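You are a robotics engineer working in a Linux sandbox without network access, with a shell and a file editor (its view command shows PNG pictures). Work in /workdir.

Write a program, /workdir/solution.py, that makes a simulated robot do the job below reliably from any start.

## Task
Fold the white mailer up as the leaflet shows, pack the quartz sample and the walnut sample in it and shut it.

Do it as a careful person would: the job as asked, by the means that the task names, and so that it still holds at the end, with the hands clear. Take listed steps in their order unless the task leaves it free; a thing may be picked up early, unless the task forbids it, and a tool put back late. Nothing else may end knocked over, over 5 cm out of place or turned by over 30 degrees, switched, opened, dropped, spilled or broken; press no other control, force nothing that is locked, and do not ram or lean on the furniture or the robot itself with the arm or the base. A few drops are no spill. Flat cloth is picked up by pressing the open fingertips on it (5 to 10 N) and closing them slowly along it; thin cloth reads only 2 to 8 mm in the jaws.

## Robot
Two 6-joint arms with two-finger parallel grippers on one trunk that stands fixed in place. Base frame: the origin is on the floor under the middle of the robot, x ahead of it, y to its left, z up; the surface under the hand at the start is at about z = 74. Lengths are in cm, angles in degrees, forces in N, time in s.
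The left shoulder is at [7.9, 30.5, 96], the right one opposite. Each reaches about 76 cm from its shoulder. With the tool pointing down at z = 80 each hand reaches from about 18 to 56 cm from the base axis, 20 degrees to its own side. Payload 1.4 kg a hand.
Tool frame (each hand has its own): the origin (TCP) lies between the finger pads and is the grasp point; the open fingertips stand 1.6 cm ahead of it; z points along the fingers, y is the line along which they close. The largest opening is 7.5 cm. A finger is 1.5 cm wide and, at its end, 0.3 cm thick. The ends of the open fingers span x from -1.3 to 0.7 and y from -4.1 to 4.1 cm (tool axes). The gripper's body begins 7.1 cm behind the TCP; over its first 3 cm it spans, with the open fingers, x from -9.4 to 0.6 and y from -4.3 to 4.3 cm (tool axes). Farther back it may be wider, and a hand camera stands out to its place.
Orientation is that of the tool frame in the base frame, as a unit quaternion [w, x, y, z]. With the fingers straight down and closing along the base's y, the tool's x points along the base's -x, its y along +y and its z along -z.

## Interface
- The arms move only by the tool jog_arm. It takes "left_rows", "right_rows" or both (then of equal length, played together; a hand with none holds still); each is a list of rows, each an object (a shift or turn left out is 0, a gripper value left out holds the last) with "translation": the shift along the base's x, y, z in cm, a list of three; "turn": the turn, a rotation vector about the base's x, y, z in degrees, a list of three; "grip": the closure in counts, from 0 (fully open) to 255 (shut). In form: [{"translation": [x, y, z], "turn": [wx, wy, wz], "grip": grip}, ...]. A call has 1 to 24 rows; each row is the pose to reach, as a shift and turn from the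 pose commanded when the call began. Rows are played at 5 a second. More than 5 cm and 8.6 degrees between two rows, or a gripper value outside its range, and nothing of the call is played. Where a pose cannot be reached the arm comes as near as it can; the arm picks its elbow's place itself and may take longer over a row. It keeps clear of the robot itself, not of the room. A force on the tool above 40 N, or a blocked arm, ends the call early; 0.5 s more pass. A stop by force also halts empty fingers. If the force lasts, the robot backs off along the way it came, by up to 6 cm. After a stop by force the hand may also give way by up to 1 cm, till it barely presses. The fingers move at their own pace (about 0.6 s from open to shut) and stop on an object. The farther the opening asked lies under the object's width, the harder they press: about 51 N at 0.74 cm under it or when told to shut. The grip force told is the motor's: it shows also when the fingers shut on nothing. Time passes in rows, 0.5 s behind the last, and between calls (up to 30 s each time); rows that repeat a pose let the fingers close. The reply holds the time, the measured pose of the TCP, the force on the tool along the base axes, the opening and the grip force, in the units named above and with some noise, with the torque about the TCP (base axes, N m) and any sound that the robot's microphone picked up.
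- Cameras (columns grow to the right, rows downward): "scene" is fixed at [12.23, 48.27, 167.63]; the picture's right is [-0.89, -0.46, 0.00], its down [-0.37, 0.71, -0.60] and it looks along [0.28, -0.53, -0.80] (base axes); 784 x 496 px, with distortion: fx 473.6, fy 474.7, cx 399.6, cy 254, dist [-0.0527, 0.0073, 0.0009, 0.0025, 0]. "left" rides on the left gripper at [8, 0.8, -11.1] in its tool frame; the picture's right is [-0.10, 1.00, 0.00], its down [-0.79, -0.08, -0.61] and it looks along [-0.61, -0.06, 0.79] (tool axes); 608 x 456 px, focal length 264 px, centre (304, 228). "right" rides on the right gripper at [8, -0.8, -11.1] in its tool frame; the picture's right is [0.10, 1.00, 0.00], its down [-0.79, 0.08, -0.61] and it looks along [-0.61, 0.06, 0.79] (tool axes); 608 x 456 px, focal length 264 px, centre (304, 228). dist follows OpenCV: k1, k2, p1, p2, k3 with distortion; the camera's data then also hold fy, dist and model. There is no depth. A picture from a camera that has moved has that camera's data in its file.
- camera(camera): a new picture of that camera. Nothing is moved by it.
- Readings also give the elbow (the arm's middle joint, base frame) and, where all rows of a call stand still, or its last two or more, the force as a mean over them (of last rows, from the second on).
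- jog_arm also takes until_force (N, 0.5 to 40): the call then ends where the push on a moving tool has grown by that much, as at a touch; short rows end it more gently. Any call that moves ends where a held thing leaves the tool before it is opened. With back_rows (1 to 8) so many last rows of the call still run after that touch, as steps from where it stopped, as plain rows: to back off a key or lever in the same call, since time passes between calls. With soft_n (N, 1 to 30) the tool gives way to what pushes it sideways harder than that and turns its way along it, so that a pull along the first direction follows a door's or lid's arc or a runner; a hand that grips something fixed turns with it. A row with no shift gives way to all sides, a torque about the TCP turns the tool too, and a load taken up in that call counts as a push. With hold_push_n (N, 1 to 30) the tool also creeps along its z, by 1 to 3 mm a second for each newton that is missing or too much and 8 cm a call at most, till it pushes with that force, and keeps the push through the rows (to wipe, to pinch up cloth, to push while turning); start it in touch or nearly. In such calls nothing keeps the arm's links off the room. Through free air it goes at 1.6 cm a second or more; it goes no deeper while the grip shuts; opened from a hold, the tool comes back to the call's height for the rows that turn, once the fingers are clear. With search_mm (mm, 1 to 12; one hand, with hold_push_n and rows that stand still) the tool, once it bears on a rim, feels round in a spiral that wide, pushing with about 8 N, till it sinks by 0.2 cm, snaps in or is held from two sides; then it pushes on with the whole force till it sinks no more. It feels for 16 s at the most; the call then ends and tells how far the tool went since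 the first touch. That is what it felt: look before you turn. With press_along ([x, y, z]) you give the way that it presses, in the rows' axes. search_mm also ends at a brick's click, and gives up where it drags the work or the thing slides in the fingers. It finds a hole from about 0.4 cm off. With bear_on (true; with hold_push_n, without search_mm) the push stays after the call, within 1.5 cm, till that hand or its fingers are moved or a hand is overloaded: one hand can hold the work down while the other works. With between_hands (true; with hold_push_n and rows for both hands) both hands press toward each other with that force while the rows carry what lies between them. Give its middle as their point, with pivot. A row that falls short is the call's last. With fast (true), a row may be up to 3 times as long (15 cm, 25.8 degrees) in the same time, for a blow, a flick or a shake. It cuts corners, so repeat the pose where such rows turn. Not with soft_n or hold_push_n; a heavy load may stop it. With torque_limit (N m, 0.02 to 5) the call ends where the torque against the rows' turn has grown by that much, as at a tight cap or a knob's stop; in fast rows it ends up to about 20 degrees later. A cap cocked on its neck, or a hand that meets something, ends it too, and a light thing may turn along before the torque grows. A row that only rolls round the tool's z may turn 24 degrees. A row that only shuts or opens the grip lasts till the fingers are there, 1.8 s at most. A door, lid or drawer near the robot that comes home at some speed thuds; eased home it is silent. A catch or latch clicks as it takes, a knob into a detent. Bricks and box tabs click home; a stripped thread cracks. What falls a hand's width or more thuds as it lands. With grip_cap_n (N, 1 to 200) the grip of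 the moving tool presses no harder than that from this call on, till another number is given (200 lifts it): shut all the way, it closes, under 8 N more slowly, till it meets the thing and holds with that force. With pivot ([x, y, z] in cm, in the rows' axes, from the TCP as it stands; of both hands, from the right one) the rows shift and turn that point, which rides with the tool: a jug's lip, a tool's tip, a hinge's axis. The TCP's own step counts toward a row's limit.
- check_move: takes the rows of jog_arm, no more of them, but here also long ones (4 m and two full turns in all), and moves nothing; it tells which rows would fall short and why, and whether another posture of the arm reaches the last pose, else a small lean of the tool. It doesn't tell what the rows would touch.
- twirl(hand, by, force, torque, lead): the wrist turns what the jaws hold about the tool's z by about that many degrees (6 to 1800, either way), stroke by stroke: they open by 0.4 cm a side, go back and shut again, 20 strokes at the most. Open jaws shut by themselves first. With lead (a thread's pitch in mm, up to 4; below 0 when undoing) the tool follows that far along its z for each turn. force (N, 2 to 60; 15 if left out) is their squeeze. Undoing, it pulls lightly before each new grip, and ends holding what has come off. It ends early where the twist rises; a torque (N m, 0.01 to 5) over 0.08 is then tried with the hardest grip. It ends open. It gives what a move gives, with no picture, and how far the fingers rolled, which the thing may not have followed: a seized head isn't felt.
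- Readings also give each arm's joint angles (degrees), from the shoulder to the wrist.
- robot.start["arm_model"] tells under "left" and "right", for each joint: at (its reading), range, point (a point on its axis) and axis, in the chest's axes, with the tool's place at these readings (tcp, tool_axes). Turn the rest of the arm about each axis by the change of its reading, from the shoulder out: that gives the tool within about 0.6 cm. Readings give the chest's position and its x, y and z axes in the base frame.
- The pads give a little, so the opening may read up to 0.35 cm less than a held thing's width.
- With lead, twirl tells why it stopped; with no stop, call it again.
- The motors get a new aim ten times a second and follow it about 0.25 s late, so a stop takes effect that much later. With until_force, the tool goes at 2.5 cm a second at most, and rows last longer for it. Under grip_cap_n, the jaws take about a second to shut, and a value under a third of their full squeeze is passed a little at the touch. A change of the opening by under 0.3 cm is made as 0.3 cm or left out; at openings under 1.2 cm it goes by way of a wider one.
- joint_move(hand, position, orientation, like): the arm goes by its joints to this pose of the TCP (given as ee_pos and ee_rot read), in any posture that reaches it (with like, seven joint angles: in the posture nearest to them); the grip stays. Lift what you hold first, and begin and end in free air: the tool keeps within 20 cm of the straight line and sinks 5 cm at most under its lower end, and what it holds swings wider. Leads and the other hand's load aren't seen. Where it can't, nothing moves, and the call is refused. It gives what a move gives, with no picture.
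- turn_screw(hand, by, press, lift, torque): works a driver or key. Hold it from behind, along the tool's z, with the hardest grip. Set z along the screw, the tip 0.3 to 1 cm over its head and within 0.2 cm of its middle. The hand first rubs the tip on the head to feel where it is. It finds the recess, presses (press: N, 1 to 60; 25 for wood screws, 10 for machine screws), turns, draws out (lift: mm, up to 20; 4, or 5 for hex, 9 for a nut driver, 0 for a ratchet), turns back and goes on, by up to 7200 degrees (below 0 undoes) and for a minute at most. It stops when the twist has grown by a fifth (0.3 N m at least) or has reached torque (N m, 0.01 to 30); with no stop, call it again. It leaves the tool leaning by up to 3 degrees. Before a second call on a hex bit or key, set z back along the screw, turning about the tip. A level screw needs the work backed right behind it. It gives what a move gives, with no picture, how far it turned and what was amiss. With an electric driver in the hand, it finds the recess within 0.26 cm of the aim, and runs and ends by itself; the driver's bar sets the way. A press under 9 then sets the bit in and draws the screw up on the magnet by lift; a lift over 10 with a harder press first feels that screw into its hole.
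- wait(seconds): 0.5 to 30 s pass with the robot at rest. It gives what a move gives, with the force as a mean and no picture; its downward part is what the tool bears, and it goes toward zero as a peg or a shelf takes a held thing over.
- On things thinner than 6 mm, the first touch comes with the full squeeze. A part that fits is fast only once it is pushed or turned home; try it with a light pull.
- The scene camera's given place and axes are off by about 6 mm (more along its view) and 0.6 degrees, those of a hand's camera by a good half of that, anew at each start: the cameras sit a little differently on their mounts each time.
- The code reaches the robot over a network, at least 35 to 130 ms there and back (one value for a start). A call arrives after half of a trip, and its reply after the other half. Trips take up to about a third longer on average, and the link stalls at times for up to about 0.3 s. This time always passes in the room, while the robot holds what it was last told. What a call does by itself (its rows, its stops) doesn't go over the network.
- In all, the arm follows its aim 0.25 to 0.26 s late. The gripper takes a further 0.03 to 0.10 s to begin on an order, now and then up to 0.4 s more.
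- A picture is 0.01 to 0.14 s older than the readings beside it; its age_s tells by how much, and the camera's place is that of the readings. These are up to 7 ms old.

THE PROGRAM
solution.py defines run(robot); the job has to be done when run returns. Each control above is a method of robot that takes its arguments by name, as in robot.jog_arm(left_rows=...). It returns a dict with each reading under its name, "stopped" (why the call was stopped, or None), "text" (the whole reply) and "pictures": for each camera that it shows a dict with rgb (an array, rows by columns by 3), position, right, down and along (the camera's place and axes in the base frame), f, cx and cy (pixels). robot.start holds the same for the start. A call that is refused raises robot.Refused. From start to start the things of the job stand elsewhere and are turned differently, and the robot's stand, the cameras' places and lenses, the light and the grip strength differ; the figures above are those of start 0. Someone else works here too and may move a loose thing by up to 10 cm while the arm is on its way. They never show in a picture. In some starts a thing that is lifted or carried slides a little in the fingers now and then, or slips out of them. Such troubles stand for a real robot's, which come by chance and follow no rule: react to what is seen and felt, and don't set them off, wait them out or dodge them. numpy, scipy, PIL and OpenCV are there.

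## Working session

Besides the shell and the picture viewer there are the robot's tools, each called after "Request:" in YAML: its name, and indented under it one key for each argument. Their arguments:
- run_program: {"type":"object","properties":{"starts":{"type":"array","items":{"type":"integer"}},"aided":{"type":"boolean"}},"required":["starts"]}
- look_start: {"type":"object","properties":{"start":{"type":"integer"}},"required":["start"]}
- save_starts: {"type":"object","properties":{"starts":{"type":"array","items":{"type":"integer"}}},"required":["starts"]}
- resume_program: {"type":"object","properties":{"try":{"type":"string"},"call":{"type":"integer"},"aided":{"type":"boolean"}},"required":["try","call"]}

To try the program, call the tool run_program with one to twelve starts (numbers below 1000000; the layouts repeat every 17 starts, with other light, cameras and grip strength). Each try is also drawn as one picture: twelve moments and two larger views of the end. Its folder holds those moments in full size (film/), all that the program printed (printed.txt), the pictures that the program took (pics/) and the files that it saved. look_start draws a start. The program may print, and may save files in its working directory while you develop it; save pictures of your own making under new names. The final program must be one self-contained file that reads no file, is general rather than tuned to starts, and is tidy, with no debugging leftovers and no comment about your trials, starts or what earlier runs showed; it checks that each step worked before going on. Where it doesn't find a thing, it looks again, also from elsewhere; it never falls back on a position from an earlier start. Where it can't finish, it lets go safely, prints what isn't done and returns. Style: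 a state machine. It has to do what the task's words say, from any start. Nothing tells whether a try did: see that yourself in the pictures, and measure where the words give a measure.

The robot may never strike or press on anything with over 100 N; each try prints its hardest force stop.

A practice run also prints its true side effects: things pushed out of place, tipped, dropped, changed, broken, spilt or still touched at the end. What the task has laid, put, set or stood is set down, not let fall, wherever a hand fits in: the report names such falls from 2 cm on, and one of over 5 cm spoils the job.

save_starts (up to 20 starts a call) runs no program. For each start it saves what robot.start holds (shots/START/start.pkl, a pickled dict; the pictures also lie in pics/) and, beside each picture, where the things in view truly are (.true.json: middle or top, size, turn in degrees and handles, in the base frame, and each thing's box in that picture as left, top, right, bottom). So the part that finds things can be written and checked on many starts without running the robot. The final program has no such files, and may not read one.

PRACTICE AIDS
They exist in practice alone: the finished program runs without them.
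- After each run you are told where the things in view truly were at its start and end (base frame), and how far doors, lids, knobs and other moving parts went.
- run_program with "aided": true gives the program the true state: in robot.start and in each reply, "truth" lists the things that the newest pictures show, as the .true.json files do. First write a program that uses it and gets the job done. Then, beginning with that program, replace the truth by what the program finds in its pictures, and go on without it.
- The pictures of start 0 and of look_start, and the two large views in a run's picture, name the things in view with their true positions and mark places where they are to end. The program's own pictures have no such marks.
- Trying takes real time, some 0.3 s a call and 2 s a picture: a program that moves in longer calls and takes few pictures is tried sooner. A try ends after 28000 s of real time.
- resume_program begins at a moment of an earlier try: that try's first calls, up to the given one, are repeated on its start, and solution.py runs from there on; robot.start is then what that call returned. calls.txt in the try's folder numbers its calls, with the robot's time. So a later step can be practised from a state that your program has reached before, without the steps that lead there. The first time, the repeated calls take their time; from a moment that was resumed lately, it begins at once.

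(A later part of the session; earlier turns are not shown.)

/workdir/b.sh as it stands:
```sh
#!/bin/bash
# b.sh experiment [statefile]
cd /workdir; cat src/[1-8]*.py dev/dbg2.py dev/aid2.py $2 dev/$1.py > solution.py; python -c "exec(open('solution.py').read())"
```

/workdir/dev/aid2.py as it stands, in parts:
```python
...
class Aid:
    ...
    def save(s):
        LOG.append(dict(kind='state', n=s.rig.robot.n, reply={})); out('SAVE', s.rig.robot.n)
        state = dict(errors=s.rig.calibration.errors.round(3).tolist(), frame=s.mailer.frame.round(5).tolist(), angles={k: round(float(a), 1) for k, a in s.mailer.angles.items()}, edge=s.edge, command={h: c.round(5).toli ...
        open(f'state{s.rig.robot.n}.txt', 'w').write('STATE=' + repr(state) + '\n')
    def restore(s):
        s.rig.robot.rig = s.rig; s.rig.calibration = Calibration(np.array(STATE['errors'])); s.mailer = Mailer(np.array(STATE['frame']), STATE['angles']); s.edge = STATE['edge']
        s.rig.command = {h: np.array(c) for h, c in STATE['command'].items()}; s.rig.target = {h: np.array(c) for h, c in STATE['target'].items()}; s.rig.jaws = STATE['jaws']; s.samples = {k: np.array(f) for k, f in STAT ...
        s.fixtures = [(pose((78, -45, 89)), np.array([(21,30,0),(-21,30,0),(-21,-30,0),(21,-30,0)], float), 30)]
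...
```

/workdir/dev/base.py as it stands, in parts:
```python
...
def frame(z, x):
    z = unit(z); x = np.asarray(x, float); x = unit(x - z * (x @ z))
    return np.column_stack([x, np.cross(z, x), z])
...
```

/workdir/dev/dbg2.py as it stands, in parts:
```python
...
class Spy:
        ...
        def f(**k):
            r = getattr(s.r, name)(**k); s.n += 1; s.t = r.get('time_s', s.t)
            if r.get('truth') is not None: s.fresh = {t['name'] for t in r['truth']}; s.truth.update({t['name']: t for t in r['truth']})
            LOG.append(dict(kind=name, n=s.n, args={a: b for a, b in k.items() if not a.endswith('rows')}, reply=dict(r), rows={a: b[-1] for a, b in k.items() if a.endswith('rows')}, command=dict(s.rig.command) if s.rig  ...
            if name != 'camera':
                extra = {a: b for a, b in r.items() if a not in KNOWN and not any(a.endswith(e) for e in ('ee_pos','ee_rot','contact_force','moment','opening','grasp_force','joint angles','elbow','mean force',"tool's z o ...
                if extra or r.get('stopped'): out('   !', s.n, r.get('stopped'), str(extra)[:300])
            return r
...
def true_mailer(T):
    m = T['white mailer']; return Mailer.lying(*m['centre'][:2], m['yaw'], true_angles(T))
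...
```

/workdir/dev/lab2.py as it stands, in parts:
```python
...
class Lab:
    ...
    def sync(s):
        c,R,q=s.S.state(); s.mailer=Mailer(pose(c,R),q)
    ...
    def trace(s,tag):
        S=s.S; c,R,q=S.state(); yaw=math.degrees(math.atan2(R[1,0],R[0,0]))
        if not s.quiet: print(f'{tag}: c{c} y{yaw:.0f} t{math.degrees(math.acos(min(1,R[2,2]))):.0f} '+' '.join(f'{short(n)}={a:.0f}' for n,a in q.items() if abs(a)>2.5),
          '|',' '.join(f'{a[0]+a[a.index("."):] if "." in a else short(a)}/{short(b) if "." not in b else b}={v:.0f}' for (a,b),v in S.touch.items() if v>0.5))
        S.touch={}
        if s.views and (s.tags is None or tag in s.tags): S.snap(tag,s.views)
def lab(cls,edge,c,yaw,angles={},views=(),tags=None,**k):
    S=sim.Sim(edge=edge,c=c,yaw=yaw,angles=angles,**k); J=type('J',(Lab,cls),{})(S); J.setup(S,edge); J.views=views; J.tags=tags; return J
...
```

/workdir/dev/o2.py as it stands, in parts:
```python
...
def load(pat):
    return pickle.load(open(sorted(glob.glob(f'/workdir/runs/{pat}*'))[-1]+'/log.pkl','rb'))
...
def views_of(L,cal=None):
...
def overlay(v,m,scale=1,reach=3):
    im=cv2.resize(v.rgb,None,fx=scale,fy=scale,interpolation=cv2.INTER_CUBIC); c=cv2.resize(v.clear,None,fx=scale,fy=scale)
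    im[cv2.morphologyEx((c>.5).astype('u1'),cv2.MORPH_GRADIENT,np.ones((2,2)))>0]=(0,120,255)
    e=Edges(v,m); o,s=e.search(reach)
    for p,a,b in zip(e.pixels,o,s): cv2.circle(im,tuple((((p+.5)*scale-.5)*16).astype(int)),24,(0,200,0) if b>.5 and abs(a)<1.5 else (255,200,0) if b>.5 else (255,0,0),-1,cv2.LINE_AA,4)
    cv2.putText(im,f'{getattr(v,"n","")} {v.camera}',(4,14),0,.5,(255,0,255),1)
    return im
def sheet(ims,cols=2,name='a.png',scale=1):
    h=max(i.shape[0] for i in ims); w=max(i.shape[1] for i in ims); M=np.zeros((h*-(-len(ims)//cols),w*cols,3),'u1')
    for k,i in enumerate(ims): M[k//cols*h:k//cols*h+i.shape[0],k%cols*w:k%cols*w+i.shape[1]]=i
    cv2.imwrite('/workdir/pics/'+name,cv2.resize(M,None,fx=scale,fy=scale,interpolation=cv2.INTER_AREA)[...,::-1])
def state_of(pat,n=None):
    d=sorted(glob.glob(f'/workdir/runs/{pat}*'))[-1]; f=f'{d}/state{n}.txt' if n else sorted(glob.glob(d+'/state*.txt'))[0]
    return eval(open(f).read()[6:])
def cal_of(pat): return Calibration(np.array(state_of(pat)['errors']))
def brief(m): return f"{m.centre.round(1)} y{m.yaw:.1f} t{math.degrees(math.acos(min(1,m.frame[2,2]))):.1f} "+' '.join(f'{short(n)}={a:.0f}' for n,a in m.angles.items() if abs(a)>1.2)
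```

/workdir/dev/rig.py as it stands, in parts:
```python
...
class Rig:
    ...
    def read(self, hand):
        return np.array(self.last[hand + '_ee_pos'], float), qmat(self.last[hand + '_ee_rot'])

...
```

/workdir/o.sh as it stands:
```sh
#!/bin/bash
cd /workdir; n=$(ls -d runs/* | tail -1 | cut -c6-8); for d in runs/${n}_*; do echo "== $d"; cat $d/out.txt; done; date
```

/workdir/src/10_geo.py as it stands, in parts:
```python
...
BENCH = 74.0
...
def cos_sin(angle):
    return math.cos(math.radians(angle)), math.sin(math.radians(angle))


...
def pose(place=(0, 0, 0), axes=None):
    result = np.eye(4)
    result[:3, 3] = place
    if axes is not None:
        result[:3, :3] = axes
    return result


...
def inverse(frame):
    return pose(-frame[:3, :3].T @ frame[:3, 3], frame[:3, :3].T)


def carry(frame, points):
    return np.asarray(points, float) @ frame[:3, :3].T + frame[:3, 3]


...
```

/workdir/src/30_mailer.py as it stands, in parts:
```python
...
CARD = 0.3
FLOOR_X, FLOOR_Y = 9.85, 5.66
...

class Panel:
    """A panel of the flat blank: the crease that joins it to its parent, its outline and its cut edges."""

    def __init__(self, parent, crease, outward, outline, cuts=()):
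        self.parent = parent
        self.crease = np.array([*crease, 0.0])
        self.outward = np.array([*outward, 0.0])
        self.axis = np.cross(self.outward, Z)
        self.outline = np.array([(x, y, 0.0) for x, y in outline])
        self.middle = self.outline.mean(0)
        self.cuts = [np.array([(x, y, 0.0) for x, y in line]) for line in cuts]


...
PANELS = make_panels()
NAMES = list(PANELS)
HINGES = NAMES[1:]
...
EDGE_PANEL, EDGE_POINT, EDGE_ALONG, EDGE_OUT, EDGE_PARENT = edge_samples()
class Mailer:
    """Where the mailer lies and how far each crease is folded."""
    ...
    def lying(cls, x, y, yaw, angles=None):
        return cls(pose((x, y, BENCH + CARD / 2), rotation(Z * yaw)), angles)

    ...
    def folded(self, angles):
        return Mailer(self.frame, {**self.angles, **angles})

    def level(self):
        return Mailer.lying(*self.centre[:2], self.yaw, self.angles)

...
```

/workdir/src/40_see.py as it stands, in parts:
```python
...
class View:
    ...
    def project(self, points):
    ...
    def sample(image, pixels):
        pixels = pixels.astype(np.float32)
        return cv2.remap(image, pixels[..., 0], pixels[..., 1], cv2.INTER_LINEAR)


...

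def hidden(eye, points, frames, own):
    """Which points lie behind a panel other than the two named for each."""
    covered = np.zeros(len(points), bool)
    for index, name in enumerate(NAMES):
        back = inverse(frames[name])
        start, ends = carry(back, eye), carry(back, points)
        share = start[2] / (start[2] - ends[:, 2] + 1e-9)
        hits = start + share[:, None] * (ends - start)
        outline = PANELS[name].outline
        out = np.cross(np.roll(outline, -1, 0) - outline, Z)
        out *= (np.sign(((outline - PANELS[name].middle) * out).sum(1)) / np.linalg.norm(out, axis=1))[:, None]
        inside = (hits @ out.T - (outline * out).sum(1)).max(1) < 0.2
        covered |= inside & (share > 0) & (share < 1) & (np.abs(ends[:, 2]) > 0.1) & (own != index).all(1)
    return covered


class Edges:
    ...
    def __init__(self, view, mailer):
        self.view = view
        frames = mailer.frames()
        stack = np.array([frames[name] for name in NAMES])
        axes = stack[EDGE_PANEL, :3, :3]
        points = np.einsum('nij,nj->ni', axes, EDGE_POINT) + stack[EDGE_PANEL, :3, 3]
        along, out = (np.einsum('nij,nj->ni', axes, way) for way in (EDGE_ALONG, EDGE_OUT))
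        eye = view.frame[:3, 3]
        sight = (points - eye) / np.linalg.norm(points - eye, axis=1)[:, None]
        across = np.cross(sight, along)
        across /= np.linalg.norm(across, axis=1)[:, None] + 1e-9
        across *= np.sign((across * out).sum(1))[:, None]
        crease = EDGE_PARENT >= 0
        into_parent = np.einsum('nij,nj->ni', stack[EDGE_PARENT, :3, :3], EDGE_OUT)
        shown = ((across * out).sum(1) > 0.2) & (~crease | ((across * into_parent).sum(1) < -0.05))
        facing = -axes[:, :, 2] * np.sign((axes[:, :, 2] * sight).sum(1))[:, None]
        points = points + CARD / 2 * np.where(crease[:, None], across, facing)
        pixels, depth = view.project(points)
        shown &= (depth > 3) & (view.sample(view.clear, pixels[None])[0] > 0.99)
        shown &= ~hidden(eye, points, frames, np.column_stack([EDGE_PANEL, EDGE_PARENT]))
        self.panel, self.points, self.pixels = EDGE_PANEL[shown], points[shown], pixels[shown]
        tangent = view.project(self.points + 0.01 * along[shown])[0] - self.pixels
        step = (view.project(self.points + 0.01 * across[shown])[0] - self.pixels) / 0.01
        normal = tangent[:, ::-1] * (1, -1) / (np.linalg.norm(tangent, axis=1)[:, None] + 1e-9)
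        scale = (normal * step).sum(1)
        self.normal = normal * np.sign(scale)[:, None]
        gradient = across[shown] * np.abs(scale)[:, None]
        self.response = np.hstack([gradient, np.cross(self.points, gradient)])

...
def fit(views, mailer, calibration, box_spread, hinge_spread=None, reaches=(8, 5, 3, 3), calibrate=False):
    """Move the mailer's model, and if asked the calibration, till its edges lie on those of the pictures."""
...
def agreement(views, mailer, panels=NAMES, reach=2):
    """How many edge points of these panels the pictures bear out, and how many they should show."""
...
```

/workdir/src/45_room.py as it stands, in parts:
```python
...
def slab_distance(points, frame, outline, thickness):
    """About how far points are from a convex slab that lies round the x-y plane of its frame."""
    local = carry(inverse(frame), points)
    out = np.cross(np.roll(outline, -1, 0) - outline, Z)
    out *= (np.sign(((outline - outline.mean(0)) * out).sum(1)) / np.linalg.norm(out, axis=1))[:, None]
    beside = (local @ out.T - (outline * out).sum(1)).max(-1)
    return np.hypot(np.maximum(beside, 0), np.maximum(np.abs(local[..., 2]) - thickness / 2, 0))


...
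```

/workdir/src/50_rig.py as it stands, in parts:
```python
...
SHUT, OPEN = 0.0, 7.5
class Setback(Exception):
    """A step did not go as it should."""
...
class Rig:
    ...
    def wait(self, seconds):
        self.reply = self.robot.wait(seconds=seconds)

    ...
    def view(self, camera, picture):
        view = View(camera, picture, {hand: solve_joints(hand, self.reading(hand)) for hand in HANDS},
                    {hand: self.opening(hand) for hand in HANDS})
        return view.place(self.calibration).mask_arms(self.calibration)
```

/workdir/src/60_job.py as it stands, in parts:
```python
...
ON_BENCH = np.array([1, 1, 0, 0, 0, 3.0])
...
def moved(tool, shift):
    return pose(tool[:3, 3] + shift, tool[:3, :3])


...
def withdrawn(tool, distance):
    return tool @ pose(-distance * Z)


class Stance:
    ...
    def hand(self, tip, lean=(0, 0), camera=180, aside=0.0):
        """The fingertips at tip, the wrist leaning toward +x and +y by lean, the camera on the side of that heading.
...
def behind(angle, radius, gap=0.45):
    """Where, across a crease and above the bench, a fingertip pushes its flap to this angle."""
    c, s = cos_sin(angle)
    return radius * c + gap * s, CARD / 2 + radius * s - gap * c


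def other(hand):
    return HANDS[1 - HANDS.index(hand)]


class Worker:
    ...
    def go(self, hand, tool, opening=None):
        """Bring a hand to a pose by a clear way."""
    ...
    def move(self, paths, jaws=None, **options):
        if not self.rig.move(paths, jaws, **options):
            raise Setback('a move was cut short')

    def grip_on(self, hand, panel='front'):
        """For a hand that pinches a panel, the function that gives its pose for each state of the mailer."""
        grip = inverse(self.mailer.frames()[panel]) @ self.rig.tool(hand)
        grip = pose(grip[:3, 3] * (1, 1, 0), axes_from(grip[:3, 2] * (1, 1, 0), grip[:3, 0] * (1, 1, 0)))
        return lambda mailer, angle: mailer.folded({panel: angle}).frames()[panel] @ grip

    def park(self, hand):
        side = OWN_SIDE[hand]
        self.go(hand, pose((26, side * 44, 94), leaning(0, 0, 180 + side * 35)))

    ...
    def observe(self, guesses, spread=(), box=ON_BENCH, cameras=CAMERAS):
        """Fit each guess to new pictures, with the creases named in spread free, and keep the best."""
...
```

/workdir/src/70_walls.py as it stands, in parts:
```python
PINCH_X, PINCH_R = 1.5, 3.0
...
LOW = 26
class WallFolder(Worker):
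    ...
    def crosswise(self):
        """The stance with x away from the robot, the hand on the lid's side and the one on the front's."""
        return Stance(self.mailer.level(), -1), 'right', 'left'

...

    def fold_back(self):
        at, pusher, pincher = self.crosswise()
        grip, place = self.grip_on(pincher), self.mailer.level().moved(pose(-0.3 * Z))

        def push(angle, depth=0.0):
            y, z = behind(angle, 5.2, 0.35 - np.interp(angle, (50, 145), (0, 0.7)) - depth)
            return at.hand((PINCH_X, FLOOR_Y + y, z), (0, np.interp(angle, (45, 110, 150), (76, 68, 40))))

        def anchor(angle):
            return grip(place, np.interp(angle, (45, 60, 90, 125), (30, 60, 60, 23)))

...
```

View /workdir/pics/leaf.png

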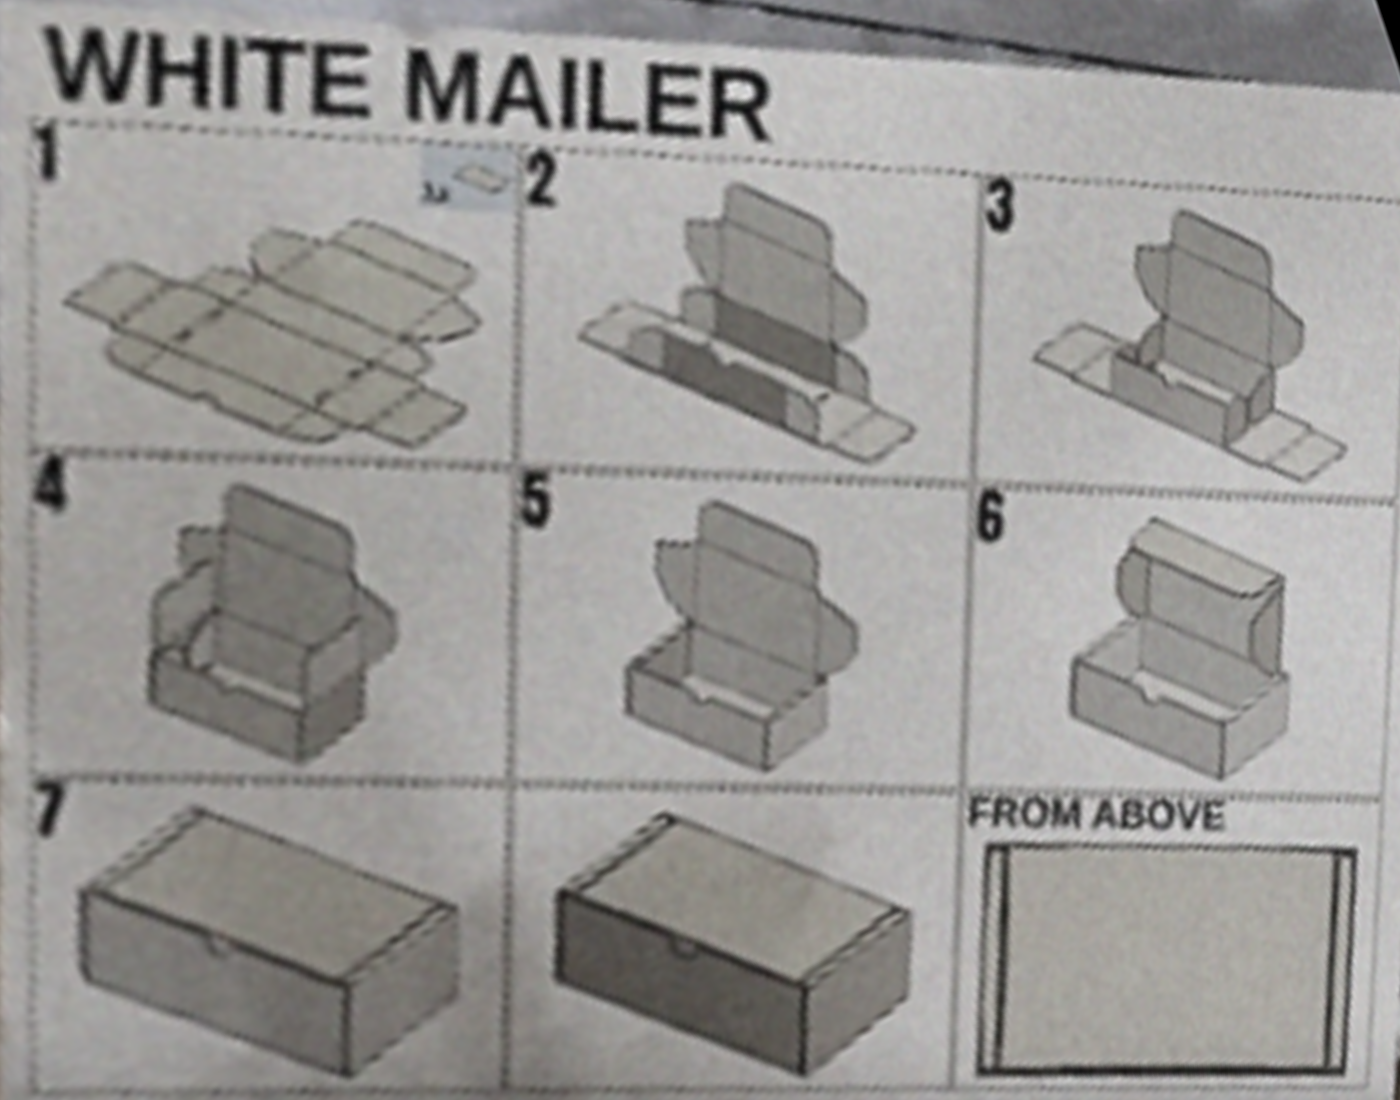

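```bash
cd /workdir
python - <<'E'
s=open('src/70_walls.py').read()
i=s.index('    def fold_back(self):')
s=s[:i]+'''    def crease_wall(self, wall, pusher, anchor=None):
        """Push a half raised wall over, a little farther each time, till it springs back to just short of upright."""
        at, way = self.crosswise()[0], PANELS[wall].outward[1]

        def push(angle, depth=0.0):
            y, z = behind(angle, 5.0, 0.35 - np.interp(angle, (50, 145), (0, 0.7)) - depth)
            return at.hand((PINCH_X + 0.7, way * (FLOOR_Y + y), z), (0, way * np.interp(angle, (45, 110, 150), (76, 68, 40))))
        start, depth = self.mailer.angles[wall] - 4, 0.0
        self.go(pusher, withdrawn(push(start), 2), SHUT)
        for attempt in range(5):
            angles = np.linspace(start, 145, int((145 - start) / 5) + 2)
            paths = {pusher: [push(angle) for angle in angles] + [push(145, depth)]}
            if anchor and attempt == 0:
                paths[other(pusher)] = [anchor(angle) for angle in angles]
            self.move(paths)
            self.rig.wait(7)
            self.trace(f'held {attempt}')
            start = 70
            self.move({pusher: [push(angle) for angle in np.linspace(145, start, 12)] + [withdrawn(push(start), 5)]})
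            self.observe([self.mailer.folded({wall: angle}) for angle in (72, 80, 88)], ['front', 'back'])
            if self.mailer.angles[wall] > 85.5:
                return
            depth += (87.5 - self.mailer.angles[wall]) * 0.16
        raise Setback(f'the {wall} wall will not stay up')

    def fold_back(self):
        _, pusher, pincher = self.crosswise()
        grip, place = self.grip_on(pincher), self.mailer.level()
        self.mailer = place.folded({'front': LOW})
        self.crease_wall('back', pusher, lambda angle: grip(
            place.moved(pose(-0.3 * Z)), np.interp(angle, (45, 60, 90, 125), (30, 60, 60, LOW))))

    def start_front(self):
        """Turn the front wall up in the jaws, and let go of it."""
        _, _, pincher = self.crosswise()
        grip, place = self.grip_on(pincher), self.mailer.moved(pose(-0.2 * Z))
        self.move({pincher: [grip(place, angle) for angle in np.linspace(LOW, 107, 18)]})
        self.rig.wait(6)
        self.trace('turned')
        self.move({pincher: [grip(place, angle) for angle in np.linspace(107, 62, 8)]})
        self.let_go(pincher)
        self.observe([self.mailer.folded({'front': angle}) for angle in (54, 62)], ['front', 'back'])

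    def fold_front(self):
        at, backer, pusher = self.crosswise()
        foot = at.hand((PINCH_X, FLOOR_Y + 0.4, 0.9), (0, 56))
        self.go(backer, withdrawn(foot, 2), SHUT)
        self.move({backer: [foot]}, step=1)
        self.crease_wall('front', pusher)
        self.move({backer: [withdrawn(foot, 5)]})
'''
open('src/70_walls.py','w').write(s)
s=open('src/60_job.py').read()
s=s.replace('''    def park(self, hand):''','''    def let_go(self, hand, opening=3.0, distance=5.0):
        self.move({}, {hand: opening}, rest=2)
        self.move({hand: [withdrawn(self.rig.target[hand], distance)]}, step=1.5)

    def park(self, hand):''')
open('src/60_job.py','w').write(s)
E
cat > /tmp/t1.py <<'E'
exec(open('/workdir/dev/lab2.py').read())
J=lab(WallFolder,23.5,(41.5,10.3),180,{'back':87,'front':25},views=[(0,10,200)],tags=None)
at=J.crosswise()[0]; c,s=cos_sin(25)
t=at.hand((PINCH_X,-FLOOR_Y-PINCH_R*c,0.15+PINCH_R*s),(0,25-90))
def a():
    J.go('left',withdrawn(t,5),3); J.move({'left':[t]},step=1); J.move({}, {'left':SHUT},rest=3); J.sync(); J.trace('pinched')
attempt(J,a,J.start_front,J.fold_front)
E
time python /tmp/t1.py
```

```text
pinched: c[41.5 10.3 74.2] y180 t0 front=25 back=87 | l.f+0/bench=7 l.f+0/front=25 l.f-0/front=25
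turned: c[41.5  9.9 74.2] y180 t0 front=106 back=87 | l.f+0/front=31 l.f-0/front=28
seen: c[41.5 10.2 74.2] y-180 t0 front=61 back=87 | l.f+0/front=29 l.f-0/front=28
held 0: c[41.6  9.4 74.2] y180 t0 front=132 back=93 | l.f+0/front=20 r.f-0/back=9 l.f-0/front=10
seen: c[41.7 10.1 74.2] y178 t0 front=78 back=87 | l.f+0/front=19 r.f-0/back=12
held 1: c[41.7  9.2 74.2] y178 t0 front=134 back=94 | r.f-0/back=42 l.f+0/front=21 l.f-0/front=19
seen: c[41.9 10.2 74.2] y176 t0 front=80 back=87 | l.f+0/front=19 l.f-0/front=18 r.f-0/back=19
SETBACK a move was cut short force [] ['fold_front:125', 'crease_wall:91', 'move:97']
failed: c[41.9  9.3 74.2] y176 t0 front=129 back=94 | r.f-0/back=23 l.f+0/front=22 l.f-0/front=24
real	0m12.655s
user	0m10.475s
sys	0m0.165s
```

```bash
cd /workdir; python - <<'E'
s=open('src/70_walls.py').read()
i=s.index('    def crease_wall(self'); j=s.index('    def start_front')
s=s[:i]+'''    def crease_wall(self, wall, pusher, anchor):
        """Push a half raised wall over, a little farther each time, till it springs back to just short of upright."""
        at, way = self.crosswise()[0], PANELS[wall].outward[1]

        def push(angle):
            y, z = behind(angle, 5.0, 0.35 - np.interp(angle, (50, 145), (0, 0.7)))
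            tip = (PINCH_X + 0.7, way * (FLOOR_Y + y), z - depth * np.interp(angle, (130, 145), (0, 1)))
            return at.hand(tip, (0, way * np.interp(angle, (45, 105, 145), (76, 68, 35))))

        def sweep(first, last):
            angles = np.linspace(first, last, int(abs(last - first) / 5) + 2)
            self.move({pusher: [push(angle) for angle in angles], other(pusher): [anchor(angle) for angle in angles]})
        start, depth = self.mailer.angles[wall] - 4, 0.3
        self.go(pusher, withdrawn(push(start), 2), SHUT)
        for attempt in range(5):
            sweep(start, 145)
            self.rig.wait(7)
            self.trace(f'held {attempt}')
            start = 70
            sweep(145, start)
            self.move({pusher: [withdrawn(push(start), 5)]})
            self.observe([self.mailer.folded({wall: angle}) for angle in (72, 80, 88)], ['front', 'back'])
            if self.mailer.angles[wall] > 85.5:
                return
            depth += (87.5 - self.mailer.angles[wall]) * 0.16
        raise Setback(f'the {wall} wall will not stay up')

    def fold_back(self):
        _, pusher, pincher = self.crosswise()
        grip, place = self.grip_on(pincher), self.mailer.level().moved(pose(-0.3 * Z))
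        self.crease_wall('back', pusher, lambda angle: grip(place, np.interp(angle, (45, 60, 90, 125), (30, 60, 60, LOW))))

'''+s[j:]
i=s.index('    def fold_front')
s=s[:i]+'''    def fold_front(self):
        at, backer, pusher = self.crosswise()

        def foot(angle):
            return at.hand((PINCH_X, FLOOR_Y + np.interp(angle, (70, 125), (0.4, -0.6)), 1.0), (0, 58))
        self.go(backer, withdrawn(foot(0), 2), SHUT)
        self.crease_wall('front', pusher, foot)
        self.move({backer: [withdrawn(foot(0), 5)]})
'''
open('src/70_walls.py','w').write(s)
E
sed -i 's/^attempt(J,a,J.start_front,J.fold_front)/J.views=[(0,8,200)]\nattempt(J,a,J.start_front,J.fold_front)/' /tmp/t1.py; python /tmp/t1.py
```

```text
pinched: c[41.5 10.3 74.2] y180 t0 front=25 back=87 | l.f+0/bench=7 l.f+0/front=25 l.f-0/front=25
turned: c[41.5  9.9 74.2] y180 t0 front=106 back=87 | l.f+0/front=31 l.f-0/front=28
seen: c[41.5 10.2 74.2] y-180 t0 front=61 back=87 | l.f+0/front=29 l.f-0/front=28
held 0: c[41.5 10.  74.2] y180 t0 front=133 back=103 | l.f+0/front=30 r.f-0/back=15
seen: c[41.7 10.2 74.2] y179 t0 front=79 back=87 | l.f+0/front=28 r.f-0/back=18
SETBACK a move was cut short force [] ['fold_front:126', 'crease_wall:92', 'sweep:88', 'move:97']
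failed: c[41.7 10.2 74.2] y179 t0 front=129 back=91 | l.f+0/front=41 r.f-0/back=11 l.f-0/front=1
```

```bash
cd /workdir; cat >> /tmp/t1.py <<'E'
E
sed -i 's/^def a():/J.S.cardcard=True\ndef a():/' /tmp/t1.py; python /tmp/t1.py
```

```text
pinched: c[41.5 10.3 74.2] y180 t0 front=25 back=87 | l.f+0/bench=7 l.f+0/front=25 l.f-0/front=25
turned: c[41.5  9.9 74.2] y180 t0 front=106 back=87 | l.f+0/front=31 l.f-0/front=28
seen: c[41.5 10.2 74.2] y-180 t0 front=61 back=87 | l.f+0/front=29 l.f-0/front=28
held 0: c[41.5 10.  74.2] y180 t0 front=133 back=103 | l.f+0/front=30 r.f-0/back=15 fe+/o+=52 floor/fe+=98 floor/fe-=98 fe-/o-=52
seen: c[41.7 10.2 74.2] y179 t0 front=79 back=87 | l.f+0/front=28 r.f-0/back=18 floor/fe+=95 floor/fe-=95 fe+/o+=51 fe-/o-=51
SETBACK a move was cut short force [] ['fold_front:126', 'crease_wall:92', 'sweep:88', 'move:97']
failed: c[41.7 10.2 74.2] y179 t0 front=129 back=91 | l.f+0/front=41 r.f-0/back=11 fe+/o+=86 floor/fe+=170 floor/fe-=170 fe-/o-=86 l.f-0/front=1
```

View /workdir/pics/s.png

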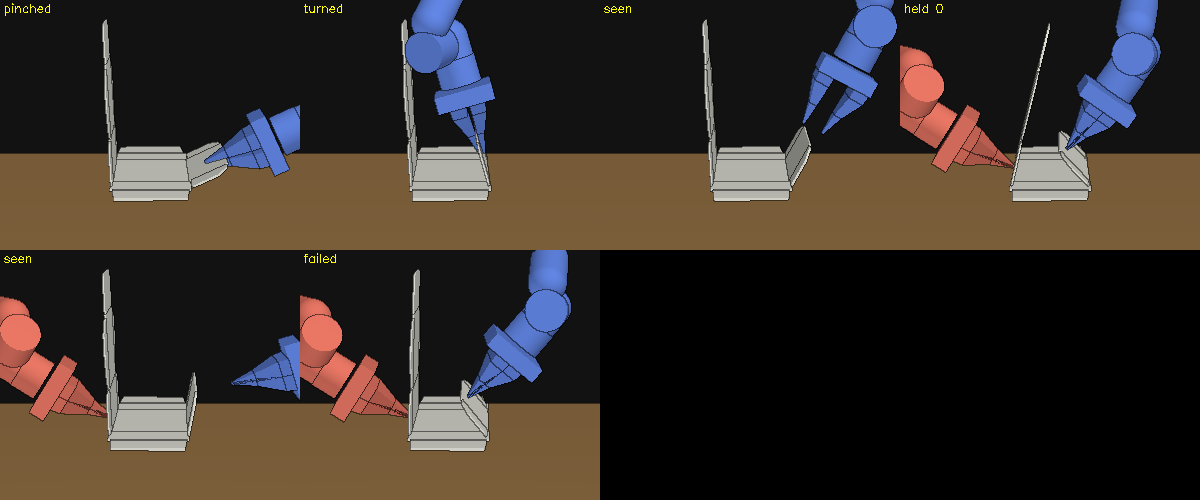

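```bash
cd /workdir; cat > dev/c6.py <<'E'
class Exp(WallFolder, Dragger, Packer): pass
def main(robot):
    J = type('J', (Aid, Exp), {})(robot); J.restore()
    J.observe([J.mailer.level()], ['front', 'back'])
    J.start_front(); J.fold_front(); J.save()
E
./b.sh c6 runs/029_start16/state45.txt
```

```text
(no output)
```

Request:
resume_program:
  try: "029_start16"
  call: 169
  aided: true

```text
start 16: the program ran to its end; ended at 402 s after 28 calls; force stops 0; side effects: none; picture: runs/030_start16/film.png
truly, at the start (base frame, cm): white mailer middle [49.9, -3.8, 74.1], turned 6.0 degrees; quartz sample middle [33.2, 24.8, 74.9], turned -59.0 degrees; white mailer inside top [49.9, -3.4, 74.3], turned 6.0 degrees; walnut sample middle [42.0, -31.1, 74.9], turned 116.0 degrees; white mailer tuck flap middle [47.1, 21.8, 74.1], turned to -0.0 degrees (shut 90.0, open 0.0); white mailer left lid wing middle [37.0, 12.4, 74.1], turned to 0.0 degrees (shut 90.0, open 0.0); white mailer lid middle [48.0, 13.6, 74.1], turned to -0.0 degrees (shut 90.0, open 0.0)
truly, at the end (base frame, cm): white mailer middle [41.0, 14.6, 74.2], turned -179.0 degrees; quartz sample middle [32.6, 50.1, 74.9], turned 0.0 degrees; white mailer inside top [41.0, 14.2, 74.3], turned -179.0 degrees; white mailer front wall middle [40.9, 21.2, 77.1], turned to 71.8 degrees (shut 90.0, open 0.0); white mailer left front ear middle [52.8, 22.0, 76.8], turned to -16.7 degrees (shut 90.0, open 0.0); white mailer back wall middle [41.0, 8.7, 77.3], turned to 84.9 degrees (shut 90.0, open 0.0); white mailer lid middle [41.0, 7.9, 85.9], turned to 0.1 degrees (shut 90.0, open 0.0); white mailer left back ear middle [53.0, 8.4, 77.1], turned to -8.6 degrees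 (shut 90.0, open 0.0); white mailer left outer wall middle [54.0, 14.8, 74.2], turned to 0.0 degrees (shut 90.0, open 0.0); white mailer right front ear middle [29.0, 21.7, 76.8], turned to -16.7 degrees (shut 90.0, open 0.0); white mailer left lid wing middle [52.1, 8.0, 85.9], turned to 0.3 degrees (shut 90.0, open 0.0); white mailer right back ear middle [29.1, 8.2, 77.1], turned to -8.7 degrees (shut 90.0, open 0.0); white mailer left wall top middle [57.4, 14.8, 74.2], turned to 0.1 degrees (shut 90.0, open 0.0); white mailer right lid wing middle [30.0, 7.8, 85.9], turned to 1.3 degrees (shut 90.0, open 0.0); white mailer tuck flap middle [41.0, 7.2, 94.1], turned to 0.1 degrees (shut 90.0, open 0.0); white mailer right outer wall middle [28.0, 14.5, 74.1], turned to -0.0 degrees (shut 90.0, open 0.0)
truly, parts that move: white mailer tuck flap turns from 90 (shut) to 0 (open) degrees: -0 at the start, -0 to 0.1 on the way, 0.1 at the end; white mailer left lid wing turns from 90 (shut) to 0 (open) degrees: 0 at the start, 0 to 0.3 on the way, 0.3 at the end; white mailer lid turns from 90 (shut) to 0 (open) degrees: -0 at the start, -0.3 to 0.6 on the way, 0.1 at the end; white mailer back wall turns from 90 (shut) to 0 (open) degrees: 0 at the start, -1.3 to 147.5 on the way, 84.9 at the end; white mailer front wall turns from 90 (shut) to 0 (open) degrees: -0 at the start, -0 to 154.1 on the way, 71.8 at the end; white mailer right lid wing turns from 90 (shut) to 0 (open) degrees: 0.1 at the start, 0.1 to 1.5 on the way, 1.3 at the end; white mailer right back ear turns from 90 (shut) to 0 (open) degrees: 0.1 at the start, -26.9 to 1.9 on the way, -8.7 at the end; white mailer right front ear turns from 90 (shut) to 0 (open) degrees: 0.1 at the start, -49.8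 to 0.1 on the way, -16.7 at the end
```

```bash
cd /workdir; ./o.sh
```

```text
== runs/030_start16
      seen [41 10.2 74.2] y180.0 front=23 back=85 lid=2 ['20/47', '3/38', '153/210']
[3 t=0] seen: [41.5, 10.3, 74.2] y-180.0 t0 front=23 back=86 be-=-11 be+=-11
[5 t=354] turned: [41.3, 9.8, 74.1] y180.0 t0 front=106 back=85 be-=-11 be+=-11 | l s[0 0.2 -0.3] F[-1 1 6] o0.23 | r s[-0 -0.1 -0] F[-1 -0 0] o0.0
      seen [41.1 9.9 74.2] y180.0 front=60 back=83 lid=2 w-=2 ['47/65', '1/35', '133/196']
[11 t=359] seen: [41.4, 10.0, 74.1] y-180.0 t0 front=61 back=84 be-=-11 be+=-11
[15 t=378] held 0: [41.4, 9.3, 78.4] y-180.0 t48 front=61 back=106 be-=-9 be+=-9 | l s[0.1 -0 0] F[2 1 -2] o0.0 | r s[-0 0.1 0] F[-2 -3 1] o0.0
      seen [40.8 11.9 74.2] y-177.2 front=60 back=78 lid=2 w+=2 w-=2 ['18/91', '0/21', '165/212']
[20 t=383] seen: [41.2, 12.3, 74.2] y-177.0 t0 front=60 back=79 be-=-9 be+=-9
[22 t=395] held 1: [40.7, 10.6, 74.1] y178.0 t0 front=154 back=86 fe-=-49 be-=-9 fe+=-50 be+=-9 | l s[0.1 2.9 -3.1] F[-2 -3 18] o0.0 | r s[-0.1 0.1 0.1] F[-0 -0 0] o0.0
      seen [40.7 14.1 74.2] y-179.5 front=88 back=83 lid=3 w+=2 be-=-2 w-=2 ['12/90', '1/35', '132/174']
[27 t=400] seen: [41.0, 14.6, 74.2] y-179.0 t0 front=72 back=85 fe-=-17 be-=-9 fe+=-17 be+=-9
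SAVE 28
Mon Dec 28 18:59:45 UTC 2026
```

```bash
cd /workdir; cat > /tmp/t2.py <<'E'
exec(open('/workdir/dev/o2.py').read())
L=load('030'); st=state_of('030'); V=views_of(L,cal_of('030'))
m=Mailer(np.array(st['frame']),st['angles']).folded({'front':72,'front ear+':-17,'front ear-':-17,'back ear+':-9,'back ear-':-9,'back':85,'lid':0})
sheet([overlay(v,m) for v in V[-3:]]+[overlay(V[3],Mailer.lying(41.1,9.9,180,{'front':61,'back':84,'back ear+':-11,'back ear-':-11}))],2)
E
python /tmp/t2.py
```

```text
(no output)
```

View /workdir/pics/a.png

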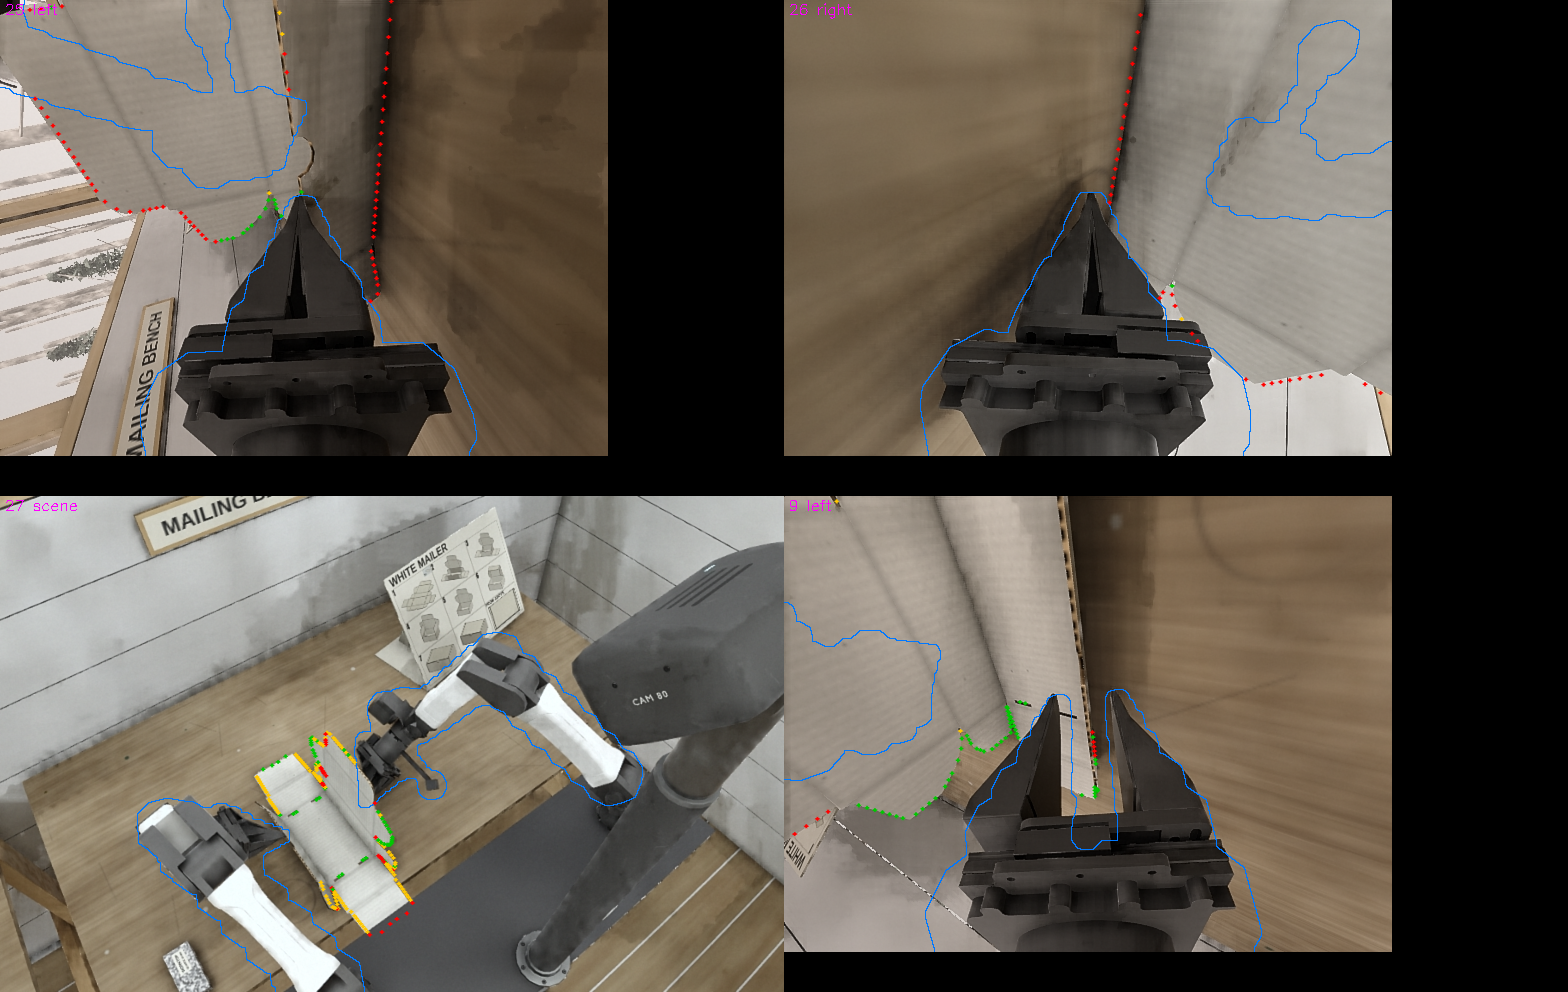

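```bash
cd /workdir
cp src/40_see.py /tmp/40_old.py
python - <<'E'
s=open('src/40_see.py').read()
i=s.index('def hidden('); j=s.index('        tangent = view.project')
s=s[:i]+'''def meetings(eye, points, frames, margin):
    """How far beyond each point the line of sight meets each panel; infinite where it passes by."""
    beyond = []
    for name in NAMES:
        back, panel = inverse(frames[name]), PANELS[name]
        start, ends = carry(back, eye), carry(back, points)
        share = start[2] / (start[2] - ends[:, 2] + 1e-9)
        inside = ((start + share[:, None] * (ends - start)) @ panel.normals.T - panel.bounds).max(1) < margin
        beyond.append(np.where(inside & (share > 0), share - 1, np.inf))
    return np.array(beyond).T * np.linalg.norm(points - eye, axis=1)[:, None]


def dot(a, b):
    return (a * b).sum(-1)


class Edges:
    """Where a view should show a step from white card to the bench or to the card's dark cut face."""

    def __init__(self, view, mailer):
        self.view = view
        frames = mailer.frames()
        stack = np.array([frames[name] for name in NAMES])
        index, side = np.tile(np.arange(len(EDGE_PANEL)), 2), np.repeat([1, -1], len(EDGE_PANEL))
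        panel, parent = EDGE_PANEL[index], EDGE_PARENT[index]
        points, along, out = (np.einsum('nij,nj->ni', stack[panel, :3, :3], way[index])
                              for way in (EDGE_POINT, EDGE_ALONG, EDGE_OUT))
        points, face, eye = points + stack[panel, :3, 3], stack[panel, :3, 2], view.frame[:3, 3]
        sight = (points - eye) / np.linalg.norm(points - eye, axis=1)[:, None]
        across = np.cross(sight, along) * side[:, None]
        across /= np.linalg.norm(across, axis=1)[:, None] + 1e-9
        cut_shows = (parent < 0) & (dot(out, sight) < -0.3)
        corner = face * (np.sign(dot(face, across)) * np.where(cut_shows, -1, 1))[:, None]
        points = points + CARD / 2 * np.where(parent[:, None] < 0, corner, across)
        pixels, depth = view.project(points)
        on_bench = points + sight * ((BENCH - points[:, 2]) / np.minimum(sight[:, 2], -1e-3))[:, None]
        open_view = (on_bench[:, 0] < 85) & (np.abs(on_bench[:, 1]) < 62)
        white, beside = (np.isfinite(meetings(eye, points + gap * across, frames, 0)).any(1) for gap in (-0.35, 0.2))
        own = (panel[:, None] == np.arange(len(NAMES))) | (parent[:, None] == np.arange(len(NAMES)))
        shown = white & (cut_shows | (open_view & ~beside & (dot(across, out) > 0)))
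        shown &= (depth > 3) & (view.sample(view.clear, pixels[None])[0] > 0.99)
        shown &= ~((meetings(eye, points, frames, 0.2) < -0.4) & ~own).any(1)
        self.panel, self.points, self.pixels = panel[shown], points[shown], pixels[shown]
'''+s[j:]
open('src/40_see.py','w').write(s)
s=open('src/30_mailer.py').read()
s=s.replace('''        self.middle = self.outline.mean(0)
''','''        self.middle = self.outline.mean(0)
        self.normals, self.bounds = half_planes(self.outline)
''')
s=s.replace('''class Panel:''','''def half_planes(outline):
    """The outward normal of each side of a convex outline, and how far along it that side lies."""
    out = np.cross(np.roll(outline, -1, 0) - outline, Z)
    out *= (np.sign(((outline - outline.mean(0)) * out).sum(1)) / np.linalg.norm(out, axis=1))[:, None]
    return out, (outline * out).sum(1)


class Panel:''')
open('src/30_mailer.py','w').write(s)
s=open('src/45_room.py').read()
s=s.replace('''    out = np.cross(np.roll(outline, -1, 0) - outline, Z)
    out *= (np.sign(((outline - outline.mean(0)) * out).sum(1)) / np.linalg.norm(out, axis=1))[:, None]
    beside = (local @ out.T - (outline * out).sum(1)).max(-1)
''','''    normals, bounds = half_planes(outline)
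    beside = (local @ normals.T - bounds).max(-1)
''')
open('src/45_room.py','w').write(s)
E
cat >> /tmp/t2.py <<'E'
for k in range(0,len(V),3):
    T=V[k+2].truth; tm=true_mailer(T); ws=V[k:k+3]
    res=[]
    for a in (56,64,72,80,88):
        t0=time.time(); f,_=fit(ws,tm.folded({'front':a}),cal_of('030'),ON_BENCH if 0 else np.array([1,1,0,0,0,3.]),{**dict.fromkeys(HINGES,1.0),'front':8,'back':8},(16,10,6,4,3,2)); fo,ex=agreement(ws,f); res.append(f"{f.angles['front']:.0f}/{f.angles['back']:.0f}:{fo:.0f}/{ex}")
    print(brief(tm),res,round(time.time()-t0,2))
E
python /tmp/t2.py
```

```text
[41.5 10.3 74.2] y-180.0 t0.0 front=23 back=86 be+=-11 w+=1 be-=-11 ['35/86:152/239', '80/86:154/241', '80/86:152/240', '81/86:164/285', '82/86:164/285'] 0.18
[41.4 10 74.2] y-180.0 t0.0 front=61 back=84 be+=-11 w+=1 be-=-11 ['58/85:233/293', '58/85:234/294', '58/85:234/294', '58/85:233/292', '83/85:212/366'] 0.19
[41.2 12.3 74.2] y-177.0 t0.0 front=60 back=79 be+=-9 w+=1 be-=-9 ['60/79:190/248', '60/79:190/248', '60/79:191/249', '61/79:192/250', '61/79:195/250'] 0.2
[41 14.6 74.2] y-179.0 t0.0 front=72 back=85 fe+=-17 be+=-9 w+=1 fe-=-17 be-=-9 ['70/85:182/254', '70/85:185/253', '70/85:185/253', '70/85:183/250', '71/85:182/250'] 0.19
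```

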